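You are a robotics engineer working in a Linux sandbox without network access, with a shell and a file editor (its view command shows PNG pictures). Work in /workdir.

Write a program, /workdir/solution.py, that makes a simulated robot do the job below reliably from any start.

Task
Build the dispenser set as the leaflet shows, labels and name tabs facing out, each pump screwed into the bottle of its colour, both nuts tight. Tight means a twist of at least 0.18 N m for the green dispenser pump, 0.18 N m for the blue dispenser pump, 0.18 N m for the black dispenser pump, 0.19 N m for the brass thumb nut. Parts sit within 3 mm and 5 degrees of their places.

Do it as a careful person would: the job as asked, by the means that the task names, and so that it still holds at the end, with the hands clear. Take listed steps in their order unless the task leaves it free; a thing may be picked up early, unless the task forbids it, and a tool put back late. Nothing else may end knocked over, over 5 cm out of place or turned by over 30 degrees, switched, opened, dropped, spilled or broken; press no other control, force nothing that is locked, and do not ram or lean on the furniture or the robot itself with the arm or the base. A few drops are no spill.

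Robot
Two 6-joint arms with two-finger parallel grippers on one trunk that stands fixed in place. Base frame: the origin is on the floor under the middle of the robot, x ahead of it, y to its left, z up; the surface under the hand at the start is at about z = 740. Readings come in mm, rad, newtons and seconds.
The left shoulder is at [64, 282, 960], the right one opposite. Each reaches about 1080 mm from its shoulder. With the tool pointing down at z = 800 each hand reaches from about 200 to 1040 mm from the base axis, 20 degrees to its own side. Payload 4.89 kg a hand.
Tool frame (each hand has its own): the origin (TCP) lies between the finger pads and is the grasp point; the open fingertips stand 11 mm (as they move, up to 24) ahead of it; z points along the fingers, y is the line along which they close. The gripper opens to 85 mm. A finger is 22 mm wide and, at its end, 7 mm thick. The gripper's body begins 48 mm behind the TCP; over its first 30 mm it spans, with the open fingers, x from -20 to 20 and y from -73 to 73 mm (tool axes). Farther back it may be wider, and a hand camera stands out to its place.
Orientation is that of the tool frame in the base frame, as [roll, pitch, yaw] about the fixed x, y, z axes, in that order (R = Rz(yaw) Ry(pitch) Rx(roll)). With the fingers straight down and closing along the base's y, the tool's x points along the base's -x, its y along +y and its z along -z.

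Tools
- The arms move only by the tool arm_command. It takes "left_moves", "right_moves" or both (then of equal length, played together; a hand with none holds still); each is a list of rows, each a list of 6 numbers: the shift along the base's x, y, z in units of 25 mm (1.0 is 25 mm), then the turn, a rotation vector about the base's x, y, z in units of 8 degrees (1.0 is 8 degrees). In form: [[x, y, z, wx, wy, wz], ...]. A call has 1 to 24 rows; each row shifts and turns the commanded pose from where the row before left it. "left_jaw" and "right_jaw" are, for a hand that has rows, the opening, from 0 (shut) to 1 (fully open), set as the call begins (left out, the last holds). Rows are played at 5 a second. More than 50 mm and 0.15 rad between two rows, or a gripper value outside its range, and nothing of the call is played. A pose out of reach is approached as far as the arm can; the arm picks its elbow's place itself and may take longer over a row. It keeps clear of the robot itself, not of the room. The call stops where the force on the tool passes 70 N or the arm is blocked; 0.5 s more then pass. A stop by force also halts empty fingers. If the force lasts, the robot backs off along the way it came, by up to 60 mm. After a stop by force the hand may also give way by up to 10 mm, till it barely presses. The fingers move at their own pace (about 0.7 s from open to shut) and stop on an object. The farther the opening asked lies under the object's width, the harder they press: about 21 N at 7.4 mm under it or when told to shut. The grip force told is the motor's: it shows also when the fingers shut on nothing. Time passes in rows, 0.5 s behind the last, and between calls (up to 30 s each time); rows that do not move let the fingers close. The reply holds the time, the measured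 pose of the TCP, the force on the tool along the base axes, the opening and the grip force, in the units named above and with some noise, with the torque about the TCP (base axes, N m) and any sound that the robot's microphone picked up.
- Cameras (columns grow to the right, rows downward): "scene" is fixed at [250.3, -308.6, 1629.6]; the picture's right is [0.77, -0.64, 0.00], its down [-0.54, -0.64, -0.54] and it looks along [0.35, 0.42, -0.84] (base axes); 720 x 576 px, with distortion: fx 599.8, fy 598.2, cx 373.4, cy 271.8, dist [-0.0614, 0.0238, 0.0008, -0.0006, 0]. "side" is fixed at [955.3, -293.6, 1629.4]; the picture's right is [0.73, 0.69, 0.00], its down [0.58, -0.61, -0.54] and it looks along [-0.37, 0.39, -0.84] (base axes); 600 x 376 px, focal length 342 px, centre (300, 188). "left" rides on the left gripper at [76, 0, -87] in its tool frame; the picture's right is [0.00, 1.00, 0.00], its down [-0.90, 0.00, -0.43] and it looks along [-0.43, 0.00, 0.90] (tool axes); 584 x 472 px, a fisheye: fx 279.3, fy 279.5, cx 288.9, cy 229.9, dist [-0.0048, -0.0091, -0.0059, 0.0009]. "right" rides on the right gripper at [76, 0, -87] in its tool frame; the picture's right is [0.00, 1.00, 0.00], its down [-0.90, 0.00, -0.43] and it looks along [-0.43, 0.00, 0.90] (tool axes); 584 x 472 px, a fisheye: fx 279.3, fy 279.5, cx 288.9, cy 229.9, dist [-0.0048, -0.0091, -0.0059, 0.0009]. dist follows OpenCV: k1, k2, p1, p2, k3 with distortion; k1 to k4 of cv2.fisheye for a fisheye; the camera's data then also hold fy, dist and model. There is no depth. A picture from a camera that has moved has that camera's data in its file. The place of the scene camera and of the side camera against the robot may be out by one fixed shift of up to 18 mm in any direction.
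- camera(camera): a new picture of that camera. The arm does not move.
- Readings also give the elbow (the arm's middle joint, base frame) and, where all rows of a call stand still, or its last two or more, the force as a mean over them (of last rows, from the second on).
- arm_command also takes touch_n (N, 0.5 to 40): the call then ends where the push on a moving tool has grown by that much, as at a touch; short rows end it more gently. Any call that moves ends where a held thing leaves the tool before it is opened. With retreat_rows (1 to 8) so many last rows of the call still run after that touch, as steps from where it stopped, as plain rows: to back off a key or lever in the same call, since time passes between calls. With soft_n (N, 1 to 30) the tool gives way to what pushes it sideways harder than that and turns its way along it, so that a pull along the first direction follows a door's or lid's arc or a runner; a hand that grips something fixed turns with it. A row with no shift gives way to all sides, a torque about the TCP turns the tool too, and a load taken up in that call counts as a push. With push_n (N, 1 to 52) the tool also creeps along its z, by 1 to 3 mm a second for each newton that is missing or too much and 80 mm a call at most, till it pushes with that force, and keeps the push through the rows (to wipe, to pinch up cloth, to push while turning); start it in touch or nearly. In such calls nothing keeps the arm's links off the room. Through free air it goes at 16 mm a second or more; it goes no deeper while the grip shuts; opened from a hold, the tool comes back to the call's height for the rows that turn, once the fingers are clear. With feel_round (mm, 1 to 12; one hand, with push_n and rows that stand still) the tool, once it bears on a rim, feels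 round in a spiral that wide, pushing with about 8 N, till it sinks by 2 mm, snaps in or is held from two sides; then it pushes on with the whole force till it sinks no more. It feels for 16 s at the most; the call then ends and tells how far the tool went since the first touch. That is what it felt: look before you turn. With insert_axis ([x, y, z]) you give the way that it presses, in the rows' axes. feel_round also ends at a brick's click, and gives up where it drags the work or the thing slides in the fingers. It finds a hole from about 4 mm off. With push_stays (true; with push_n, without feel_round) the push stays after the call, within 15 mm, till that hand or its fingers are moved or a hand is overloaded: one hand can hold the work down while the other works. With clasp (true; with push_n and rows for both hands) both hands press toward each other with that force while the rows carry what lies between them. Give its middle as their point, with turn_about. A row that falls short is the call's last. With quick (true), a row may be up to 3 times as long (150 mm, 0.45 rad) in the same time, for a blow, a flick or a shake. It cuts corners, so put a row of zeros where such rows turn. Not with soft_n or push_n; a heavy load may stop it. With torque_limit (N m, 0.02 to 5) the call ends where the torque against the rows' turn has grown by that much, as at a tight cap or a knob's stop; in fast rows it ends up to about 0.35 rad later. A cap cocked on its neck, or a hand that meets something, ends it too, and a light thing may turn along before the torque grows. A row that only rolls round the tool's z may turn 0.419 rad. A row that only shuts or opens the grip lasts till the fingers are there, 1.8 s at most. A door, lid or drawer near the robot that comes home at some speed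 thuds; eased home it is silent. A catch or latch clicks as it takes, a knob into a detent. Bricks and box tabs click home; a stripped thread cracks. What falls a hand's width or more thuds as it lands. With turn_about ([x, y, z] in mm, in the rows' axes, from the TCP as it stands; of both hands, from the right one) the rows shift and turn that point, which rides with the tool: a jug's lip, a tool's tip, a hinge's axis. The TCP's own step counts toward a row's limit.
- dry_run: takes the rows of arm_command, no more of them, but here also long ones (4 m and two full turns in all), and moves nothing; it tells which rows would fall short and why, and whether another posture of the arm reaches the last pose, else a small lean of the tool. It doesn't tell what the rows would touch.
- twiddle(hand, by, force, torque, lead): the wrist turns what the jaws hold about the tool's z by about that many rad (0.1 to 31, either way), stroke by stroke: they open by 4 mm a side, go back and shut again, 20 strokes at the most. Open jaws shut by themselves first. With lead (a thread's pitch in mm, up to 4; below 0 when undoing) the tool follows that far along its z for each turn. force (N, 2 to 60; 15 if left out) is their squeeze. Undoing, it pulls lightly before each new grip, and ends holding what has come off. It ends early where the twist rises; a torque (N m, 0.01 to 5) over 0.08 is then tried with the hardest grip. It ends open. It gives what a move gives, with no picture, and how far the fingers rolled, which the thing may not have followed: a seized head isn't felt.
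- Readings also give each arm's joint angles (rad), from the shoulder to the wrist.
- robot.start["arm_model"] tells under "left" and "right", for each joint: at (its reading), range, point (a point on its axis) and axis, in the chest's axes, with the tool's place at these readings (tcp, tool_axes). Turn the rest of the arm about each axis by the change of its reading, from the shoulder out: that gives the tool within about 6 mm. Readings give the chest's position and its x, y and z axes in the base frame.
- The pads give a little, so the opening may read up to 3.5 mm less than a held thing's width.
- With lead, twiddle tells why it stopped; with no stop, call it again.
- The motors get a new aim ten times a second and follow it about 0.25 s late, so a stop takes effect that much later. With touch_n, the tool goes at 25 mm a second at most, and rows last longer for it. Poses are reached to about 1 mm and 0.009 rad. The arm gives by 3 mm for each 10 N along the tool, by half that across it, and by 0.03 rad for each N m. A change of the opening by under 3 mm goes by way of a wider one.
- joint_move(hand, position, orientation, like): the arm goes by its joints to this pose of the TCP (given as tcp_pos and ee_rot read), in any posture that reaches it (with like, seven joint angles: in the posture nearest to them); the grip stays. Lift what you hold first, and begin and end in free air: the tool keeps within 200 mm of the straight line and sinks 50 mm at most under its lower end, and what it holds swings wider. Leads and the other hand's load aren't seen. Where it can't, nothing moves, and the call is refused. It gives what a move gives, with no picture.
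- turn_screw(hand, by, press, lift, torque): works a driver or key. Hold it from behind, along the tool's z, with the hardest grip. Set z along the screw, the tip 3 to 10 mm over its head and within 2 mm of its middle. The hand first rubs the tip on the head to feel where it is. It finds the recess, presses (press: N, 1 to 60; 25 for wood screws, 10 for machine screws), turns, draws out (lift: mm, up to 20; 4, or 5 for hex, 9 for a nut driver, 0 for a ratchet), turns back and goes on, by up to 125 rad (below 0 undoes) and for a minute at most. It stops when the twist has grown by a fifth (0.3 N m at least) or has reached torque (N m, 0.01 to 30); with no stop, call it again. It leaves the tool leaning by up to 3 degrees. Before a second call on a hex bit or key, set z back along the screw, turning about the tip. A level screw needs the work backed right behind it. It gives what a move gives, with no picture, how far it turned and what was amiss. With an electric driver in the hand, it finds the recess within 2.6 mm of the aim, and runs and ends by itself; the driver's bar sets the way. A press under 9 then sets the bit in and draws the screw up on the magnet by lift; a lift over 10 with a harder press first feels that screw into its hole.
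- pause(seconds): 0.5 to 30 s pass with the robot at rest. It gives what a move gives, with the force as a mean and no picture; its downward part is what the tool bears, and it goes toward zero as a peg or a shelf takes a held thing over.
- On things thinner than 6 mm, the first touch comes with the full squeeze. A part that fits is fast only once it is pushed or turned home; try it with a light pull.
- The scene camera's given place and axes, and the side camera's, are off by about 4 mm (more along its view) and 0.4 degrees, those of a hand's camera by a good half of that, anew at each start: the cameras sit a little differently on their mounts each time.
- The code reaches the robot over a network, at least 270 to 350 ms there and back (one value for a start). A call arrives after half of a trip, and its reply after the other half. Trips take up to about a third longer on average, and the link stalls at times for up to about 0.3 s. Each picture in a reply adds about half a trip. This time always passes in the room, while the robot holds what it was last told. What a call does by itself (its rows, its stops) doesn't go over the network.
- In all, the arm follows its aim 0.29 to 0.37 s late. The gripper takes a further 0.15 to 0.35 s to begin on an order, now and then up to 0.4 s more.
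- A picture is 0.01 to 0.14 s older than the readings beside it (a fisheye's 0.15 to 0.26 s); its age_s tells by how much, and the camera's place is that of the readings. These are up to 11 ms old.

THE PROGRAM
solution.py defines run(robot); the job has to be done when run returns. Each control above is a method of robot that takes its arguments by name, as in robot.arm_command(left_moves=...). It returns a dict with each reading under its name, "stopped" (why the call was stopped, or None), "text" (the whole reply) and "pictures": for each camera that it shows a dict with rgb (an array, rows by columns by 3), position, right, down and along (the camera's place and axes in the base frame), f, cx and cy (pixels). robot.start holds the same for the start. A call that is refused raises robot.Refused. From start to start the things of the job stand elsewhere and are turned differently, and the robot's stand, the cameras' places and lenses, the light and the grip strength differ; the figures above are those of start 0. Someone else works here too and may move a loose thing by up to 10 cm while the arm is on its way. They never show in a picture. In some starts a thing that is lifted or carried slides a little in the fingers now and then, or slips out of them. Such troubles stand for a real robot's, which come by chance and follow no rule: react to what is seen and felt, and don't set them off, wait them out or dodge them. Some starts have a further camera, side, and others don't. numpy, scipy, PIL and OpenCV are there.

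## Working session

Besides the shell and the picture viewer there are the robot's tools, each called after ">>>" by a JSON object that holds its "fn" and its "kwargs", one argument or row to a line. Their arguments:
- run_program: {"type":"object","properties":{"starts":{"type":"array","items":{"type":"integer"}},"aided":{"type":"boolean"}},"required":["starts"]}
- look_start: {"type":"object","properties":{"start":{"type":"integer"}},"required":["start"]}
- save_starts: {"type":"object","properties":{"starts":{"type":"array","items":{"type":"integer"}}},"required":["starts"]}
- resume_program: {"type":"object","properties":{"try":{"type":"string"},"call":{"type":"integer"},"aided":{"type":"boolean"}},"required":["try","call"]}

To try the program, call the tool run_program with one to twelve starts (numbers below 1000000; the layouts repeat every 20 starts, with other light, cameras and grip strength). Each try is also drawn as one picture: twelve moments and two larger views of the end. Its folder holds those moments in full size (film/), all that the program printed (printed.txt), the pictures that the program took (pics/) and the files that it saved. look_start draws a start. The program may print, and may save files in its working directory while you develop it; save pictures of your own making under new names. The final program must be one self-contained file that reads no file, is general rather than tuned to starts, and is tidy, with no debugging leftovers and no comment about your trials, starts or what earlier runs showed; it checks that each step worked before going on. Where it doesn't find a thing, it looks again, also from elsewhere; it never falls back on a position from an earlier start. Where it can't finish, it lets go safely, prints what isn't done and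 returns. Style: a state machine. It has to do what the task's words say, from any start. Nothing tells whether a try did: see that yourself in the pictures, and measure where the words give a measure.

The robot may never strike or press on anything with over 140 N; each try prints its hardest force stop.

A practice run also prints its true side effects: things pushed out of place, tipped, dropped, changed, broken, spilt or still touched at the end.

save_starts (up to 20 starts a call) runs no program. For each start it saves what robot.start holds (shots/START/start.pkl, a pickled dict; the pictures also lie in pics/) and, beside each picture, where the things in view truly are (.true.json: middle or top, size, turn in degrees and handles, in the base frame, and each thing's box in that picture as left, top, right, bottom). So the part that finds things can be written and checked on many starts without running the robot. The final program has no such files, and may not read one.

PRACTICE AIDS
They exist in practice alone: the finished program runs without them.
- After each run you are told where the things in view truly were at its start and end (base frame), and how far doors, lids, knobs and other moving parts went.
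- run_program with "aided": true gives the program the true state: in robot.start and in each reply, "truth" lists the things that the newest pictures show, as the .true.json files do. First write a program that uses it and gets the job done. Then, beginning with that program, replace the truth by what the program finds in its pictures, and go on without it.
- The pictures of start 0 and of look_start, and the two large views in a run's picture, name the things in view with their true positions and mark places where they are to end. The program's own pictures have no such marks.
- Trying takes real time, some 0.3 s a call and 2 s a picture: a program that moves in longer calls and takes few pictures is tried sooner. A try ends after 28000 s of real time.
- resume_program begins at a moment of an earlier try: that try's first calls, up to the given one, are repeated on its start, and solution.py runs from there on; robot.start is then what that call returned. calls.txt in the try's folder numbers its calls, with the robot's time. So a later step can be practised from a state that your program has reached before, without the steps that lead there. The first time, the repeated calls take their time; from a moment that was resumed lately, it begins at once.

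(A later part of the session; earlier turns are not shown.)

```bash
cd /workdir; cat src/50_arm.py src/60_bench.py
```

```text
# --------------------------------------------------------------------------
# One arm with its gripper and camera
# --------------------------------------------------------------------------

ROLL_LIMIT = 170.0
MOST_LEAN = 63.0

Posture = namedtuple("Posture", "spare fold bearing roll joints")


class Setback(Exception):
    """A step did not go as it should."""


class Arm:
    def __init__(self, robot, side):
        self.robot, self.side = robot, side
        self.reply = robot.start
        self.offset = np.zeros(3)
        self.aim = self.pose
        self.mount = Mount()
        self.outward = 1 if side == "left" else -1
        self.parking = Pose([380, 600 * self.outward, 1080], pointing_down())
        model = robot.start["arm_model"][side]
        points, axes = np.array(model["point"]), np.array(model["axis"])
        self.shoulder = np.array(robot.start["chest position"]) + points[0]
        self.wrist_offset = (points[6] - points[0]) @ axes[1]
        self.wrist_link = abs((points[6] - points[5]) @ axes[5])
        self.hand_length = abs((model["tcp"] - points[5]) @ axes[6])
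        self.full_stretch = length(np.cross(np.diff(points[[1, 3, 4]], axis=0), axes[1])).sum()

    def reading(self, name):
        return np.array(self.reply[f"{self.side}_{name}"], float)

    @property
    def pose(self):
        axes = Rotation.from_euler("xyz", self.reading("ee_rot")).as_matrix()
        return Pose(self.reading("tcp_pos") + self.offset, axes)

    @property
    def opening(self):
        return float(self.reading("width"))

    @property
    def torque(self):
        """The twist against turning clockwise, in N m."""
        return float(self.reading("ft_torque")[2])

    @property
    def pressed(self):
        """Whether something pushes the hand sideways or up."""
        return length(np.maximum(self.reading("wrist_force"), [-np.inf, -np.inf, 0])) > 3

    def calibrate(self, views):
        """Find by how much the readings of the tool's place are off against the places of its camera."""
        own = [view for view in views if view.mount is self.mount]
        terms = np.vstack([np.c_[view.tool.R, X, Y] for view in own])
        *_, x, y = np.linalg.lstsq(terms, np.concatenate([view.stated.p - view.tool.p for view in own]), rcond=None)[0]
        self.offset += [x, y, 0]
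        self.aim = self.aim.shifted([x, y, 0])

    def posture(self, pose):
        """For a tool pose: how much further the arm could stretch and fold, the heading of its plane,
        how far the last joint is from the middle of its range, and the joints' places from the shoulder out."""
        pointing = pose.R[:, 2]
        wrist = pose.p - self.hand_length * pointing - self.shoulder
        bearing = heading(wrist) - np.degrees(np.arcsin(np.clip(self.wrist_offset / length(wrist[:2]), -1, 1)))
        across = turn(bearing * Z) @ Y
        link = unit(np.cross(pointing, across))
        bend = wrist - self.wrist_link * link
        forearm_end = bend - self.wrist_offset * across
        stretch = length(forearm_end)
        rise = np.sqrt(max(self.full_stretch ** 2 - stretch ** 2, 0)) / 2
        elbow = 0.53 * forearm_end + rise * np.cross(forearm_end / stretch, across)
        roll = heading([-pose.R[:, 0] @ link, -pose.R[:, 1] @ link])
        aside = self.wrist_offset * across
        joints = self.shoulder + np.array([aside, elbow + aside, elbow, forearm_end, bend, wrist])
        fold = min(stretch - 165, forearm_end @ np.cross(across, Z) - 85)
        return Posture(self.full_stretch - stretch, fold, bearing, roll, joints)

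    def strain(self, pose):
        """How awkward a pose is for the arm; endless if it is out of reach."""
        lean = 180 - pose.tilt
        if lean > MOST_LEAN:
            return np.inf
        spare, fold, _, roll, _ = self.posture(pose)
        if min(spare, fold) < 14 or abs(roll) > ROLL_LIMIT - 5:
            return np.inf
        return 0.2 * max(60 - min(spare, fold), 0) + 0.02 * abs(roll) + 0.01 * lean ** 2

    def reaches(self, pose):
        return self.strain(pose) < np.inf

    def within_reach(self, pose):
        """The pose, drawn in or pushed out as far as the arm needs it."""
        for _ in range(4):
            spare, fold, bearing, _, _ = self.posture(pose)
            if min(spare, fold) >= 6:
                break
            pose = pose.shifted((min(spare - 6, 0) - min(fold - 6, 0)) * turn(bearing * Z) @ X)
        return pose

    def limbs(self, pose):
        """Balls that cover the arm down to the wrist."""
        joints = self.posture(pose).joints
        return balls(np.vstack([np.linspace(*link) for link in zip(joints, joints[1:], (8, 3, 8, 4, 3))]), 72)

    def split(self, pose):
        """The tool's yaw, counted within the wrist's range, and its lean as a rotation vector."""
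        _, _, z, w = Rotation.from_matrix(pose.R @ pointing_down()).as_quat()
        posture = self.posture(pose)
        near = posture.bearing + posture.roll
        yaw = near + wrap(2 * np.degrees(np.arctan2(z, w)) - near)
        return yaw, turn_of(turn(-yaw * Z) @ pose.R @ pointing_down())

    def line(self, start, end, speed):
        """The poses of the rows from one pose to another; fast lines ease in and out."""
        (yaw_a, lean_a), (yaw_b, lean_b) = self.split(start), self.split(end)
        angle = np.hypot(yaw_b - yaw_a, length(lean_b - lean_a))
        count = int(np.ceil(max(length(end.p - start.p) / (speed / 5), angle / 7.5, 1)))
        steps = np.r_[0.35, 0.7, np.ones(count - 2), 0.7, 0.35] if count > 2 and speed > 50 else np.ones(count)
        shares = np.cumsum(steps) / steps.sum()
        axes = [turn((yaw_a + share * (yaw_b - yaw_a)) * Z) @ turn(lean_a + share * (lean_b - lean_a)) @ pointing_down()
                for share in shares]
        return [self.within_reach(Pose(start.p + share * (end.p - start.p), R)) for share, R in zip(shares, axes)]

    def play(self, poses, opening=None, **options):
        """Move through these poses, one to a row. Gives the reason of a stop, or None."""
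        if opening is not None:
            options[f"{self.side}_jaw"] = float(np.clip(opening / FULL_OPENING, 0, 1))
        for first in range(0, len(poses), 24):
            track = [self.aim] + poses[first:first + 24]
            rows = [np.r_[(b.p - a.p) / 25, turn_of(b.R @ a.R.T) / 8].round(6).tolist()
                    for a, b in zip(track, track[1:])]
            self.reply = self.robot.arm_command(**{f"{self.side}_moves": rows}, **options)
            yields = "push_n" in options
            stop, drift = self.reply["stopped"], self.pose.p - track[-1].p
            if not stop and not yields and length(drift) > 8:
                stop = "short of its aim"
            self.aim = self.pose if stop or yields else track[-1].shifted(0.6 * drift * (length(drift) > 3))
            if stop:
                return stop
        return None

    def move(self, *targets, speed=220, opening=None):
        """Move through free air."""
        track = [self.aim, *targets]
        legs = [(a, b) for a, b in zip(track, track[1:]) if length(a.step_to(b)) > 0.01] or [track[:2]]
        stop = self.play([pose for a, b in legs for pose in self.line(a, b, speed)], opening)
        if stop:
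            raise Setback(f"the {self.side} arm was {stop}")

    def settle(self, target, points=((0, 0, 0),), across=0.4, up=1.6):
        """Correct the aim till these points of the tool frame are that near to their places, or something resists.

        The arm ignores tiny moves, so each correction rides on a small hop.
        """
        for attempt in range(6):
            miss = target.at(points) - self.pose.at(points)
            if self.pressed or length(miss / [across, across, up]).max() < 1 + 0.15 * attempt:
                break
            gain = 0.8 if attempt == 0 else 0.5
            aim = self.aim.shifted(gain * miss.mean(0))
            if len(points) > 1:
                aim = aim.turned(0.5 * turn_of(target.R @ self.pose.R.T) * Z, aim.at(points).mean(0))
            self.play([aim.shifted(3 * Z), aim, aim])

    def feel(self, shift, force, speed=15):
        """Move by a shift, or till something pushes back. Tells whether it did."""
        return self.play(self.line(self.aim, self.aim.shifted(shift), speed), touch_n=force) is not None

    def twist(self, angle, step=23.5, pitch=0.0, rest=0, **options):
        """Turn clockwise about the vertical, following a thread. Gives the reason of a stop, or None."""
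        angles = np.linspace(0, angle, int(abs(angle) / step) + 2)[1:]
        poses = [self.aim.turned(-part * Z).shifted(-pitch * part / 360 * Z) for part in angles]
        return self.play(poses + rest * poses[-1:], **options)

    def grip(self, opening):
        """Set the fingers and wait till they stand."""
        self.play([self.aim] * 3, opening)
        return self.opening

    def look(self):
        self.reply = self.robot.pause(seconds=0.5)
        self.aim = self.aim.nudged(0.5 * self.aim.step_to(self.pose))
        picture = self.robot.camera(camera=self.side)["pictures"][self.side]
        return View(picture, self.mount, self.pose, self.opening)


# --------------------------------------------------------------------------
# The bench: what stands where, and how a hand gets past it
# --------------------------------------------------------------------------

# way_in: from the grasp to where the hand comes down, if it has to go the rest along its fingers.
# way_out: the shifts that lead on from there to where the part can be lifted straight up.
Transfer = namedtuple("Transfer", "arm grasp source cost target way_in way_out", defaults=(None, np.zeros(3), ()))
Drag = namedtuple("Drag", "arm tool shift")

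LETTING_GO = 6
ARMS_APART = 40
YAWS = (-90, -135, -45, 180, 0, 135, 45, 90)

# In the base's frame: the table, the base, its posts, the wall, and the neighbours' things on both sides.
TABLE = Solid(2000, 2000, (-100, 0))
PLINTH = (Solid((-92, -65), 146, (0, BASE_TOP)), Solid((-65, -29), 146, (0, 26)), Solid((-29, 32), 146, (0, BASE_TOP)),
          Solid((-65, -29), (-146, -111), (0, BASE_TOP)), Solid((-65, -29), (111, 146), (0, BASE_TOP)))
POSTS = tuple(Solid(radius, radius, (0, top), radius, level(0, y, 0))
              for y in (-POST_Y, POST_Y) for radius, top in ((6, 114), (3, 130)))
WALL = Solid((300, 500), 2000, 2000)
NEIGHBOURS = (Solid((-150, 300), (480, 2000), (0, 110)), Solid((-250, 300), (-2000, -490), (0, 40)))
FIXTURES = (TABLE, *PLINTH, *POSTS, WALL, *NEIGHBOURS)
WORK_AREA = ((-350, 170), (-500, 460))
WELL_ON_THE_TABLE = Solid((-270, 60), (-420, 380), 1000)

# In the rack's frame: its top and its ends, with what lies just beyond. It is open at the sides.
RACK_WALLS = (Solid(33, 106, (-8, 20)), Solid(33, (-125, -97), (-120, 0)), Solid(33, (97, 125), (-120, 0)))

# Sideways shifts by which a way may leave its start, and from which it may come to its end.
DEPARTURES = (-70 * X, -140 * X, -210 * X, 110 * Y, -110 * Y)
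ARRIVALS = (-70 * X, -140 * X, 110 * Y, -110 * Y, 110 * (Y - X), 110 * (-Y - X))


def quarter_turns(pose):
    """How often a part has to be tipped to get on its feet."""
    return int((pose.tilt + 70) // 90)


def stairs(arm, track, raised, toll, most):
    """A level track, stepping over what is in its way, and its toll. None if it is blocked or too dear."""
    last, total = raised(track[0]) or track[0], 0.0
    way = [last]
    for a, b in zip(track, track[1:]):
        for pose in arm.line(a, b, 75):
            pose = raised(pose.at_height(max(last.p[2] - 40, a.p[2])))
            if not pose or total > most:
                return None
            if -1 < last.p[2] - pose.p[2] < 30:
                pose = pose.at_height(last.p[2])
            else:
                way += [min(last, pose, key=lambda end: end.p[2]).at_height(end.p[2]) for end in (last, pose)]
            last, total = pose, total + toll(pose) * length(last.step_to(pose))
        way.append(b.at_height(last.p[2]))
    return (way, total) if total < most else None


class Bench:
    def __init__(self, base, arms):
        self.base, self.arms = base, arms
        self.table = base.p[2]
        self.parts = leaflet_parts(base)
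        self.fixtures = [solid.moved(base) for solid in FIXTURES]
        self.strays = []

    def move_base(self, base):
        """The base has slid, and with it the goals and all that sits in them. Gives that motion."""
        motion, self.base = base @ self.base.inv(), base
        self.fixtures = [solid.moved(base) for solid in FIXTURES]
        for part in self.parts:
            part.goal = motion @ part.goal
            if part.seated:
                part.pose = motion @ part.pose
        return motion

    def every(self, kind):
        return [part for part in self.parts if isinstance(part, kind)]

    def partner(self, part, kind):
        return next(other for other in self.every(kind) if other.colour == part.colour)

    @property
    def rack(self):
        """The pose of the pumps' rack, once they have all been seen in it."""
        holes = [pump.stored_at.p for pump in self.every(Pump) if pump.stored_at]
        return level(*np.mean(holes, 0), heading(holes[2] - holes[1]) + 90) if len(holes) == 3 else None

    def move_rack(self, rack):
        """The rack has slid, and with it the pumps that hang in it."""
        motion = rack @ self.rack.inv()
        for pump in self.every(Pump):
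            hole = motion @ pump.stored_at
            if pump.pose and pump.is_near(pump.pose, pump.stored_at):
                pump.seen_at(motion @ pump.pose)
            pump.stored_at = hole

    def leaflets(self):
        """Where leaflets may lean behind the base: not where a part has been seen, nor before one."""
        frame = self.base @ Pose([82, 0, 0], turn(30 * Y))
        places = [self.base.inv().at(part.stored_at.p) for part in self.parts if part.stored_at]
        gaps, front = [y for x, y, _ in places if x > 85], -4
        for points in ((frame.inv() @ part.pose).at(part.skin) for part in self.parts if part.taken and part.pose):
            if points[:, 0].max() < 45:
                front = max(front, points[:, 0].max())
            else:
                gaps.append(points[:, 1].mean())
        cuts = [-900] + [y + side for y in sorted(gaps) for side in (-85, 85)] + [900]
        spans = (span for span in zip(cuts[::2], cuts[1::2]) if span[0] < span[1])
        return [Solid((front, 150), span, (0, 320), 0, frame) for span in spans]

    def solids(self, *without, in_its_turn=False):
        """All that is in the way but for some parts, now or when the turn of the first of them has come."""
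        return self.supports(*without, in_its_turn=in_its_turn) + self.leaflets()

    def supports(self, *without, in_its_turn=False):
        """Those of the solids that something can rest on."""
        solids = self.fixtures + self.strays
        built = self.parts[:self.parts.index(without[0])] if in_its_turn else ()
< truncated lines 308-337 >
... bad it would be to lose a load at a point: it is best carried low, over the open table."""
        local = self.base.inv().at(point)
        free = max(clearance(balls([[*point[:2], self.table + BASE_TOP]], 0), solids, 30), 0)
        return (local[2] + 20) * (3 - free / 15 + np.clip(WELL_ON_THE_TABLE.distance(local) / 10, 0, 20))

    def route(self, arm, target, hand, solids, lowest, toll=lambda pose: 0):
        """Poses to move through to a target, on the clear way whose poses cost the least toll."""
        start = arm.aim.at_height(max(arm.aim.p[2], lowest))
        end = target.at_height(start.p[2])
        firsts, lasts = ([pose, *filter(arm.reaches, map(pose.shifted, shifts))]
                         for pose, shifts in ((start, DEPARTURES), (end, ARRIVALS)))

        def raised(pose, wanted):
            """The pose, as much higher as it needs to keep off things. Near the way's ends less room will do."""
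            for height in np.arange(pose.p[2], max(pose.p[2], self.table + 380) + 1, 20):
                pose = pose.at_height(height)
                ends = (tool.at_height(max(tool.p[2], height)) for tool in (start, target))
                needed = min(wanted, *(0.3 * length(pose.step_to(tool)) for tool in ends))
                if self.room(arm, arm.within_reach(pose), hand, solids, wanted) >= needed:
                    return pose
            return None

        for wanted in (14.0, 7.0, 2.0):
            best, least, lift = None, np.inf, functools.partial(raised, wanted=wanted)
            for first, last in itertools.product(firsts, lasts):
                if least > 0:
                    best, least = stairs(arm, [start, first, last, end], lift, toll, least) or (best, least)
            if best:
                return best + [target]
        raise Setback(f"the {arm.side} hand has no clear way")

    def lookout(self, arm, point, distance, bearing, slant, screens):
        """A free pose from which a point is seen about as asked, past the screens, and how much was conceded."""
        solids, choices = self.solids(), []
        headings = (bearing, 0.75 * bearing, 0.5 * bearing, bearing + 35, bearing - 35)
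        slants = (slant, slant + 12, slant - 15, slant + 25)
        for (i, bearing), (j, slant), k in itertools.product(enumerate(headings), enumerate(slants), range(3)):
            tool = viewpoint(point, distance + 40 * k, bearing, slant)
            line = balls(np.linspace(point, tool.at(CAMERA), 30)[3:], 9)
            choices.append((6 * i + 3 * j + k + 35 * (clearance(line, screens, 0) < 0), tool))
        for conceded, tool in sorted(choices, key=lambda choice: choice[0]):
            if arm.reaches(tool) and self.room(arm, tool, hand_balls(85), solids, 15) >= 15:
                return tool, conceded
        return None, 70

    @staticmethod
    def spun(arm, part, pose, grasp):
        """A pose in all the spins in which the arm reaches that grasp, after their strain; the easiest first."""
        poses = [pose @ level(0, 0, 0, spin) for spin in part.spins]
        ways = [(arm.strain(pose @ grasp.pose), pose) for pose in poses]
        return sorted((way for way in ways if way[0] < np.inf), key=lambda way: way[0])

    def ways_out(self, part, pose, solids):
        """Some ways to where a part can be lifted straight up. A fallen pump's tube may reach under something:
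        it is drawn out lengthwise, or else raised a little and moved sideways."""
        def swept(shifts):
            return balls((points + shifts[:, None]).reshape(-1, 3), 0)

        def frees(way):
            return clearance(swept(sum(way) + np.outer(np.arange(20, 130, 5), Z)), solids, 3) >= 3

        def is_clear(way):
            tracks = (np.linspace(0, shift, 24) + sum(way[:index]) for index, shift in enumerate(way))
            return all(clearance(swept(track), walls, 0) > -4 for track in tracks)

        points = pose.at(part.skin[::2])
        if not isinstance(part, Pump) or pose.tilt < 3 or frees(()):
            return [()]
        draws = sorted(range(-120 * (pose.tilt > 80), 141, 20), key=abs)
        ways = [(np.maximum(draw * pose.R[:, 2], [-np.inf, -np.inf, 0.15 * abs(draw)]),) for draw in draws]
        ways += [(rise * Z, shift) for shift in disc(np.zeros(3), 140, 20) for rise in (60, 30, 5) if pose.tilt > 60]
        walls = [solid for solid in self.with_open_rack(solids) if solid.distance(points).min() > -3]
        ways = list(itertools.islice(filter(is_clear, filter(frees, ways)), 20))
        return ways[3 * part.snags:] or ways or [()]

    def with_open_rack(self, solids):
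        others = [solid for solid in solids if not np.array_equal(solid.bounds, Pump.stand[0].bounds)]
        return others + [wall.moved(self.rack) for wall in RACK_WALLS] if self.rack else solids

    def reachable(self, part, pose, grasps):
        """For each grasp and arm, the takes of a part from a pose that are within reach. They have no target yet."""
        for grasp, arm in itertools.product(grasps, self.arms):
            yield [Transfer(arm, grasp, source, grasp.cost + strain + 20 * part.failures(source @ grasp.pose))
                   for strain, source in self.spun(arm, part, pose, grasp)]

    def takes(self, part, pose, grasps, solids):
        """The takes in which the hand comes down on a part from above."""
        around, ways_out = solids + part.solids_at(pose), self.ways_out(part, pose, solids)

        def with_ways_out(take):
            arm, grasp, tool = take.arm, take.grasp, take.source @ take.grasp.pose
            if self.can_descend(arm, tool, grasp.opening, part.lift + 40, around):
                for rank, way in enumerate(ways_out):
                    stations = [tool.shifted(sum(way) - share * way[-1]) for share in (0, 0.5) if way]
                    if all(self.can_put(arm, part, station, grasp.width, solids) for station in stations):
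                        yield take._replace(cost=take.cost + 3 * rank, way_out=way)

        for takes in self.reachable(part, pose, grasps):
            yield from itertools.islice(itertools.chain.from_iterable(map(with_ways_out, takes)), 1)

    def tight_takes(self, part, solids):
        """The takes in which the hand goes into a tight spot along its fingers, brushing past things if need be."""
        around = solids + part.solids_at(part.pose)
        for take in itertools.chain(*self.reachable(part, part.pose, part.grasps + part.rescues_at(part.pose))):
            tool, hand = take.source @ take.grasp.pose, hand_balls(take.grasp.opening)
            way_in = -50 * tool.R[:, 2]
            gaps = (self.room(take.arm, tool.shifted(share * way_in), hand, around, 1) for share in (0, 0.2, 0.4, 0.7))
            gaps = list(itertools.takewhile(lambda gap: gap > -2.5, gaps))
            if len(gaps) == 4 and self.can_descend(take.arm, tool.shifted(way_in), take.grasp.opening, 90, around):
                yield take._replace(cost=take.cost - 30 * min(gaps), way_in=way_in)

    def can_put(self, arm, part, tool, width, solids):
        return self.can_descend(arm, tool.shifted(2.5 * Z), width + LETTING_GO, max(part.lift + 7, 55), solids)

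    def transfer(self, part, takes, target, solids):
        """The easiest way to bring a part to a target with one of these takes, or None."""
        ways = [take._replace(target=end, cost=take.cost + strain)
                for take in takes for strain, end in self.spun(take.arm, part, target, take.grasp)]
        return next((way for way in sorted(ways, key=lambda way: way.cost)
                     if self.can_put(way.arm, part, way.target @ way.grasp.pose, way.grasp.width, solids)), None)

    def delivery(self, part, pose):
        """The way to take an upright part, in its turn, straight to the set, or None.

        A pump is best set on as askew as its bottle stands: then its nozzle ends as the leaflet shows.
        """
        solids = self.solids(part, in_its_turn=True)
        takes = list(self.takes(part, pose, part.grasps, solids)) if pose.tilt < 3 else ()
        bottle = isinstance(part, Pump) and self.partner(part, Bottle)
        askew = bottle.askew if bottle and bottle.seated else 0
        return ((abs(askew) > 7 and self.transfer(part, takes, part.set_on.turned(askew * Z), solids))
                or self.transfer(part, takes, part.set_on, solids))

    def free_spots(self, part, attitudes, step):
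        """Poses of a part on the open table, with its axes in any of these attitudes; from the middle outwards."""
        solids = self.solids(part)[1:]
        for point, axes in itertools.product(disc(-200 * X, 400, step), attitudes):
            spot = Pose(point, axes) @ Pose(-part.skin.mean(0) * Z)
            spot = self.base @ spot.shifted(-part.bottom(spot) * Z)
            points = spot.at(part.skin[::3])
            on_the_table = -270 < point[0] < 0 and self.base.inv().at(points)[:, 0].min() > -300
            if on_the_table and clearance(balls(points, 0), solids, 22) >= 22:
                yield spot

    def spare_spots(self, part, quarters):
        """Poses in which a part can be set down for a while, tipped over by so many quarter turns.

        A tab is stood so that its name can be seen, which alone tells its top.
        """
        if part.stored_at and not quarters and not self.strays and isinstance(part, (Bar, Pump)):
            step = 20 if isinstance(part, Pump) else 180
            yield from (part.stored_at.turned(yaw * Z) for yaw in sorted(range(-180, 180, step), key=abs))
        yaws = YAWS[:8 if quarters == 1 else 5 if isinstance(part, Tab) else max(8 // len(part.spins), 1)]
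        tips = (90, -90) if quarters == 1 and len(part.spins) == 1 else [90 * quarters]
        if quarters or not isinstance(part, Pump):
            attitudes = [turn(yaw * Z) @ turn(tip * X) for yaw in yaws for tip in tips]
            yield from self.free_spots(part, attitudes, 45 if quarters else 30)

    def stopover(self, part, takes, most):
        """The way, with one of these takes, to a spare spot from which the part gets on: to the set, or by
        at most so many quarter turns to its feet. None if there is none."""
        for quarters in range(most + 1) if takes else ():
            ways = self.transfers(part, takes, self.spare_spots(part, quarters))
            for way in itertools.islice(ways, 10 if quarters else 40):
                beside = (way.target.turned(3 * side * Z, way.target.at(part.middle)).shifted(3 * side * (X + Y))
                          for side in (-1, 1))
                if all(self.detour(part, pose, quarters - 1) if quarters else self.delivery(part, pose)
                       for pose in beside):
                    return way
        return None

    def transfers(self, part, takes, spots):
        """The ways, with one of these takes, to the first of the spots."""
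        solids = self.solids(part)
        return filter(None, (self.transfer(part, takes, spot, solids) for spot in itertools.islice(spots, 96)))

    def into_the_open(self, part, pose, takes):
        """The way, with one of these takes, to a stopover, or else to any free spot."""
        attitudes = [turn((yaw + 90) * Z) @ pose.R for yaw in YAWS]
        would_fall = isinstance(part, Pump) and pose.tilt < 60
        spots = self.spare_spots(part, 1) if would_fall else self.free_spots(part, attitudes, 45)
        return self.stopover(part, takes, max(quarter_turns(pose), 1)) or next(self.transfers(part, takes, spots), None)

    def detour(self, part, pose, most=None):
        """The way to take a part from a pose to a stopover, or None."""
        most = quarter_turns(pose) if most is None else most
        solids = self.solids(part)
        return (self.stopover(part, list(self.takes(part, pose, part.grasps, solids)), most)
                or self.stopover(part, list(self.takes(part, pose, part.rescues_at(pose), solids)), most))

    def extraction(self, part):
        """The way to draw a part out of a tight spot, or None."""
        solids = self.solids(part)
        way = self.into_the_open(part, part.pose, list(self.tight_takes(part, solids)))
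        return way and way._replace(way_out=self.ways_out(part, part.pose.shifted(way.way_in), solids)[0])

    @staticmethod
    def can_slide(points, track, solids, play):
        """Whether a part's points get through these shifts, given so much play to either side of each solid."""
        swept = (points[::2] + 2 * Z + track[:, None]).reshape(-1, 3)
        lanes = [balls(swept + side * np.cross(Z, unit(track[0])), 0) for side in (-play, play)]
        return all(any(clearance(lane, [solid], 0) > -0.5 for lane in lanes) for solid in solids)

    def drags(self, part):
        """The ways to drag a lying part under shut fingers to where it can be taken, the clear and short ones first."""
        solids, points = self.solids(part), part.pose.at(part.skin)
        back = points[points[:, 2] > points[:, 2].max() - 2]
        for play, distance, bearing in itertools.product((3, 18), (20, 40, 70, 120, 180, 260), range(0, 360, 30)):
            way = turn(bearing * Z) @ self.base.R[:, 0]
            track = np.linspace(distance * way, 0, distance // 6)
            end = part.pose.shifted(0.8 * track[0])
            on_the_table = self.base.inv().at(end.at(part.core))[0] > -250
            if not on_the_table or not self.can_slide(points, track[:-1], solids[1:], play):
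                continue
            spots = back.mean(0) + np.outer((0, 0.7), ((back - back.mean(0)) @ way).max() * way)
            tools = [pinch(spot, -abs(lean) / 5, heading(way) + yaw, lean, 0, 0).pose
                     for lean in (0, 12, -12, 25, -25) for spot in spots for yaw in range(0, 360, 90)]
            drag = next((Drag(arm, tool, track[0]) for tool in tools for arm in self.arms
                         if all(self.can_descend(arm, tool.shifted(step), 0, 75, solids) for step in track)), None)
            if drag and any(self.takes(part, end, part.grasps + part.rescues_at(end), solids)):
                yield drag

    def would_be_hemmed_in(self, part):
        """Whether a part has to be moved aside before the parts ahead of it go in."""
        return bool(part.pose and not part.seated
                    and not any(self.takes(part, part.pose, part.grasps, self.solids(part, in_its_turn=True)))
                    and self.detour(part, part.pose))

    def mark_hindrance(self, part):
        """Tells whether a loose part that can be moved aside keeps the hands from this one, and marks it."""
        for other in self.parts:
            if other is not part and other.pose and not other.seated and length(other.pose.p - part.pose.p) < 200:
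                takes = self.takes(part, part.pose, part.grasps + part.rescues_at(part.pose), self.solids(part, other))
                if any(takes) and self.detour(other, other.pose):
                    other.in_the_way = True
                    return True
        return False
```

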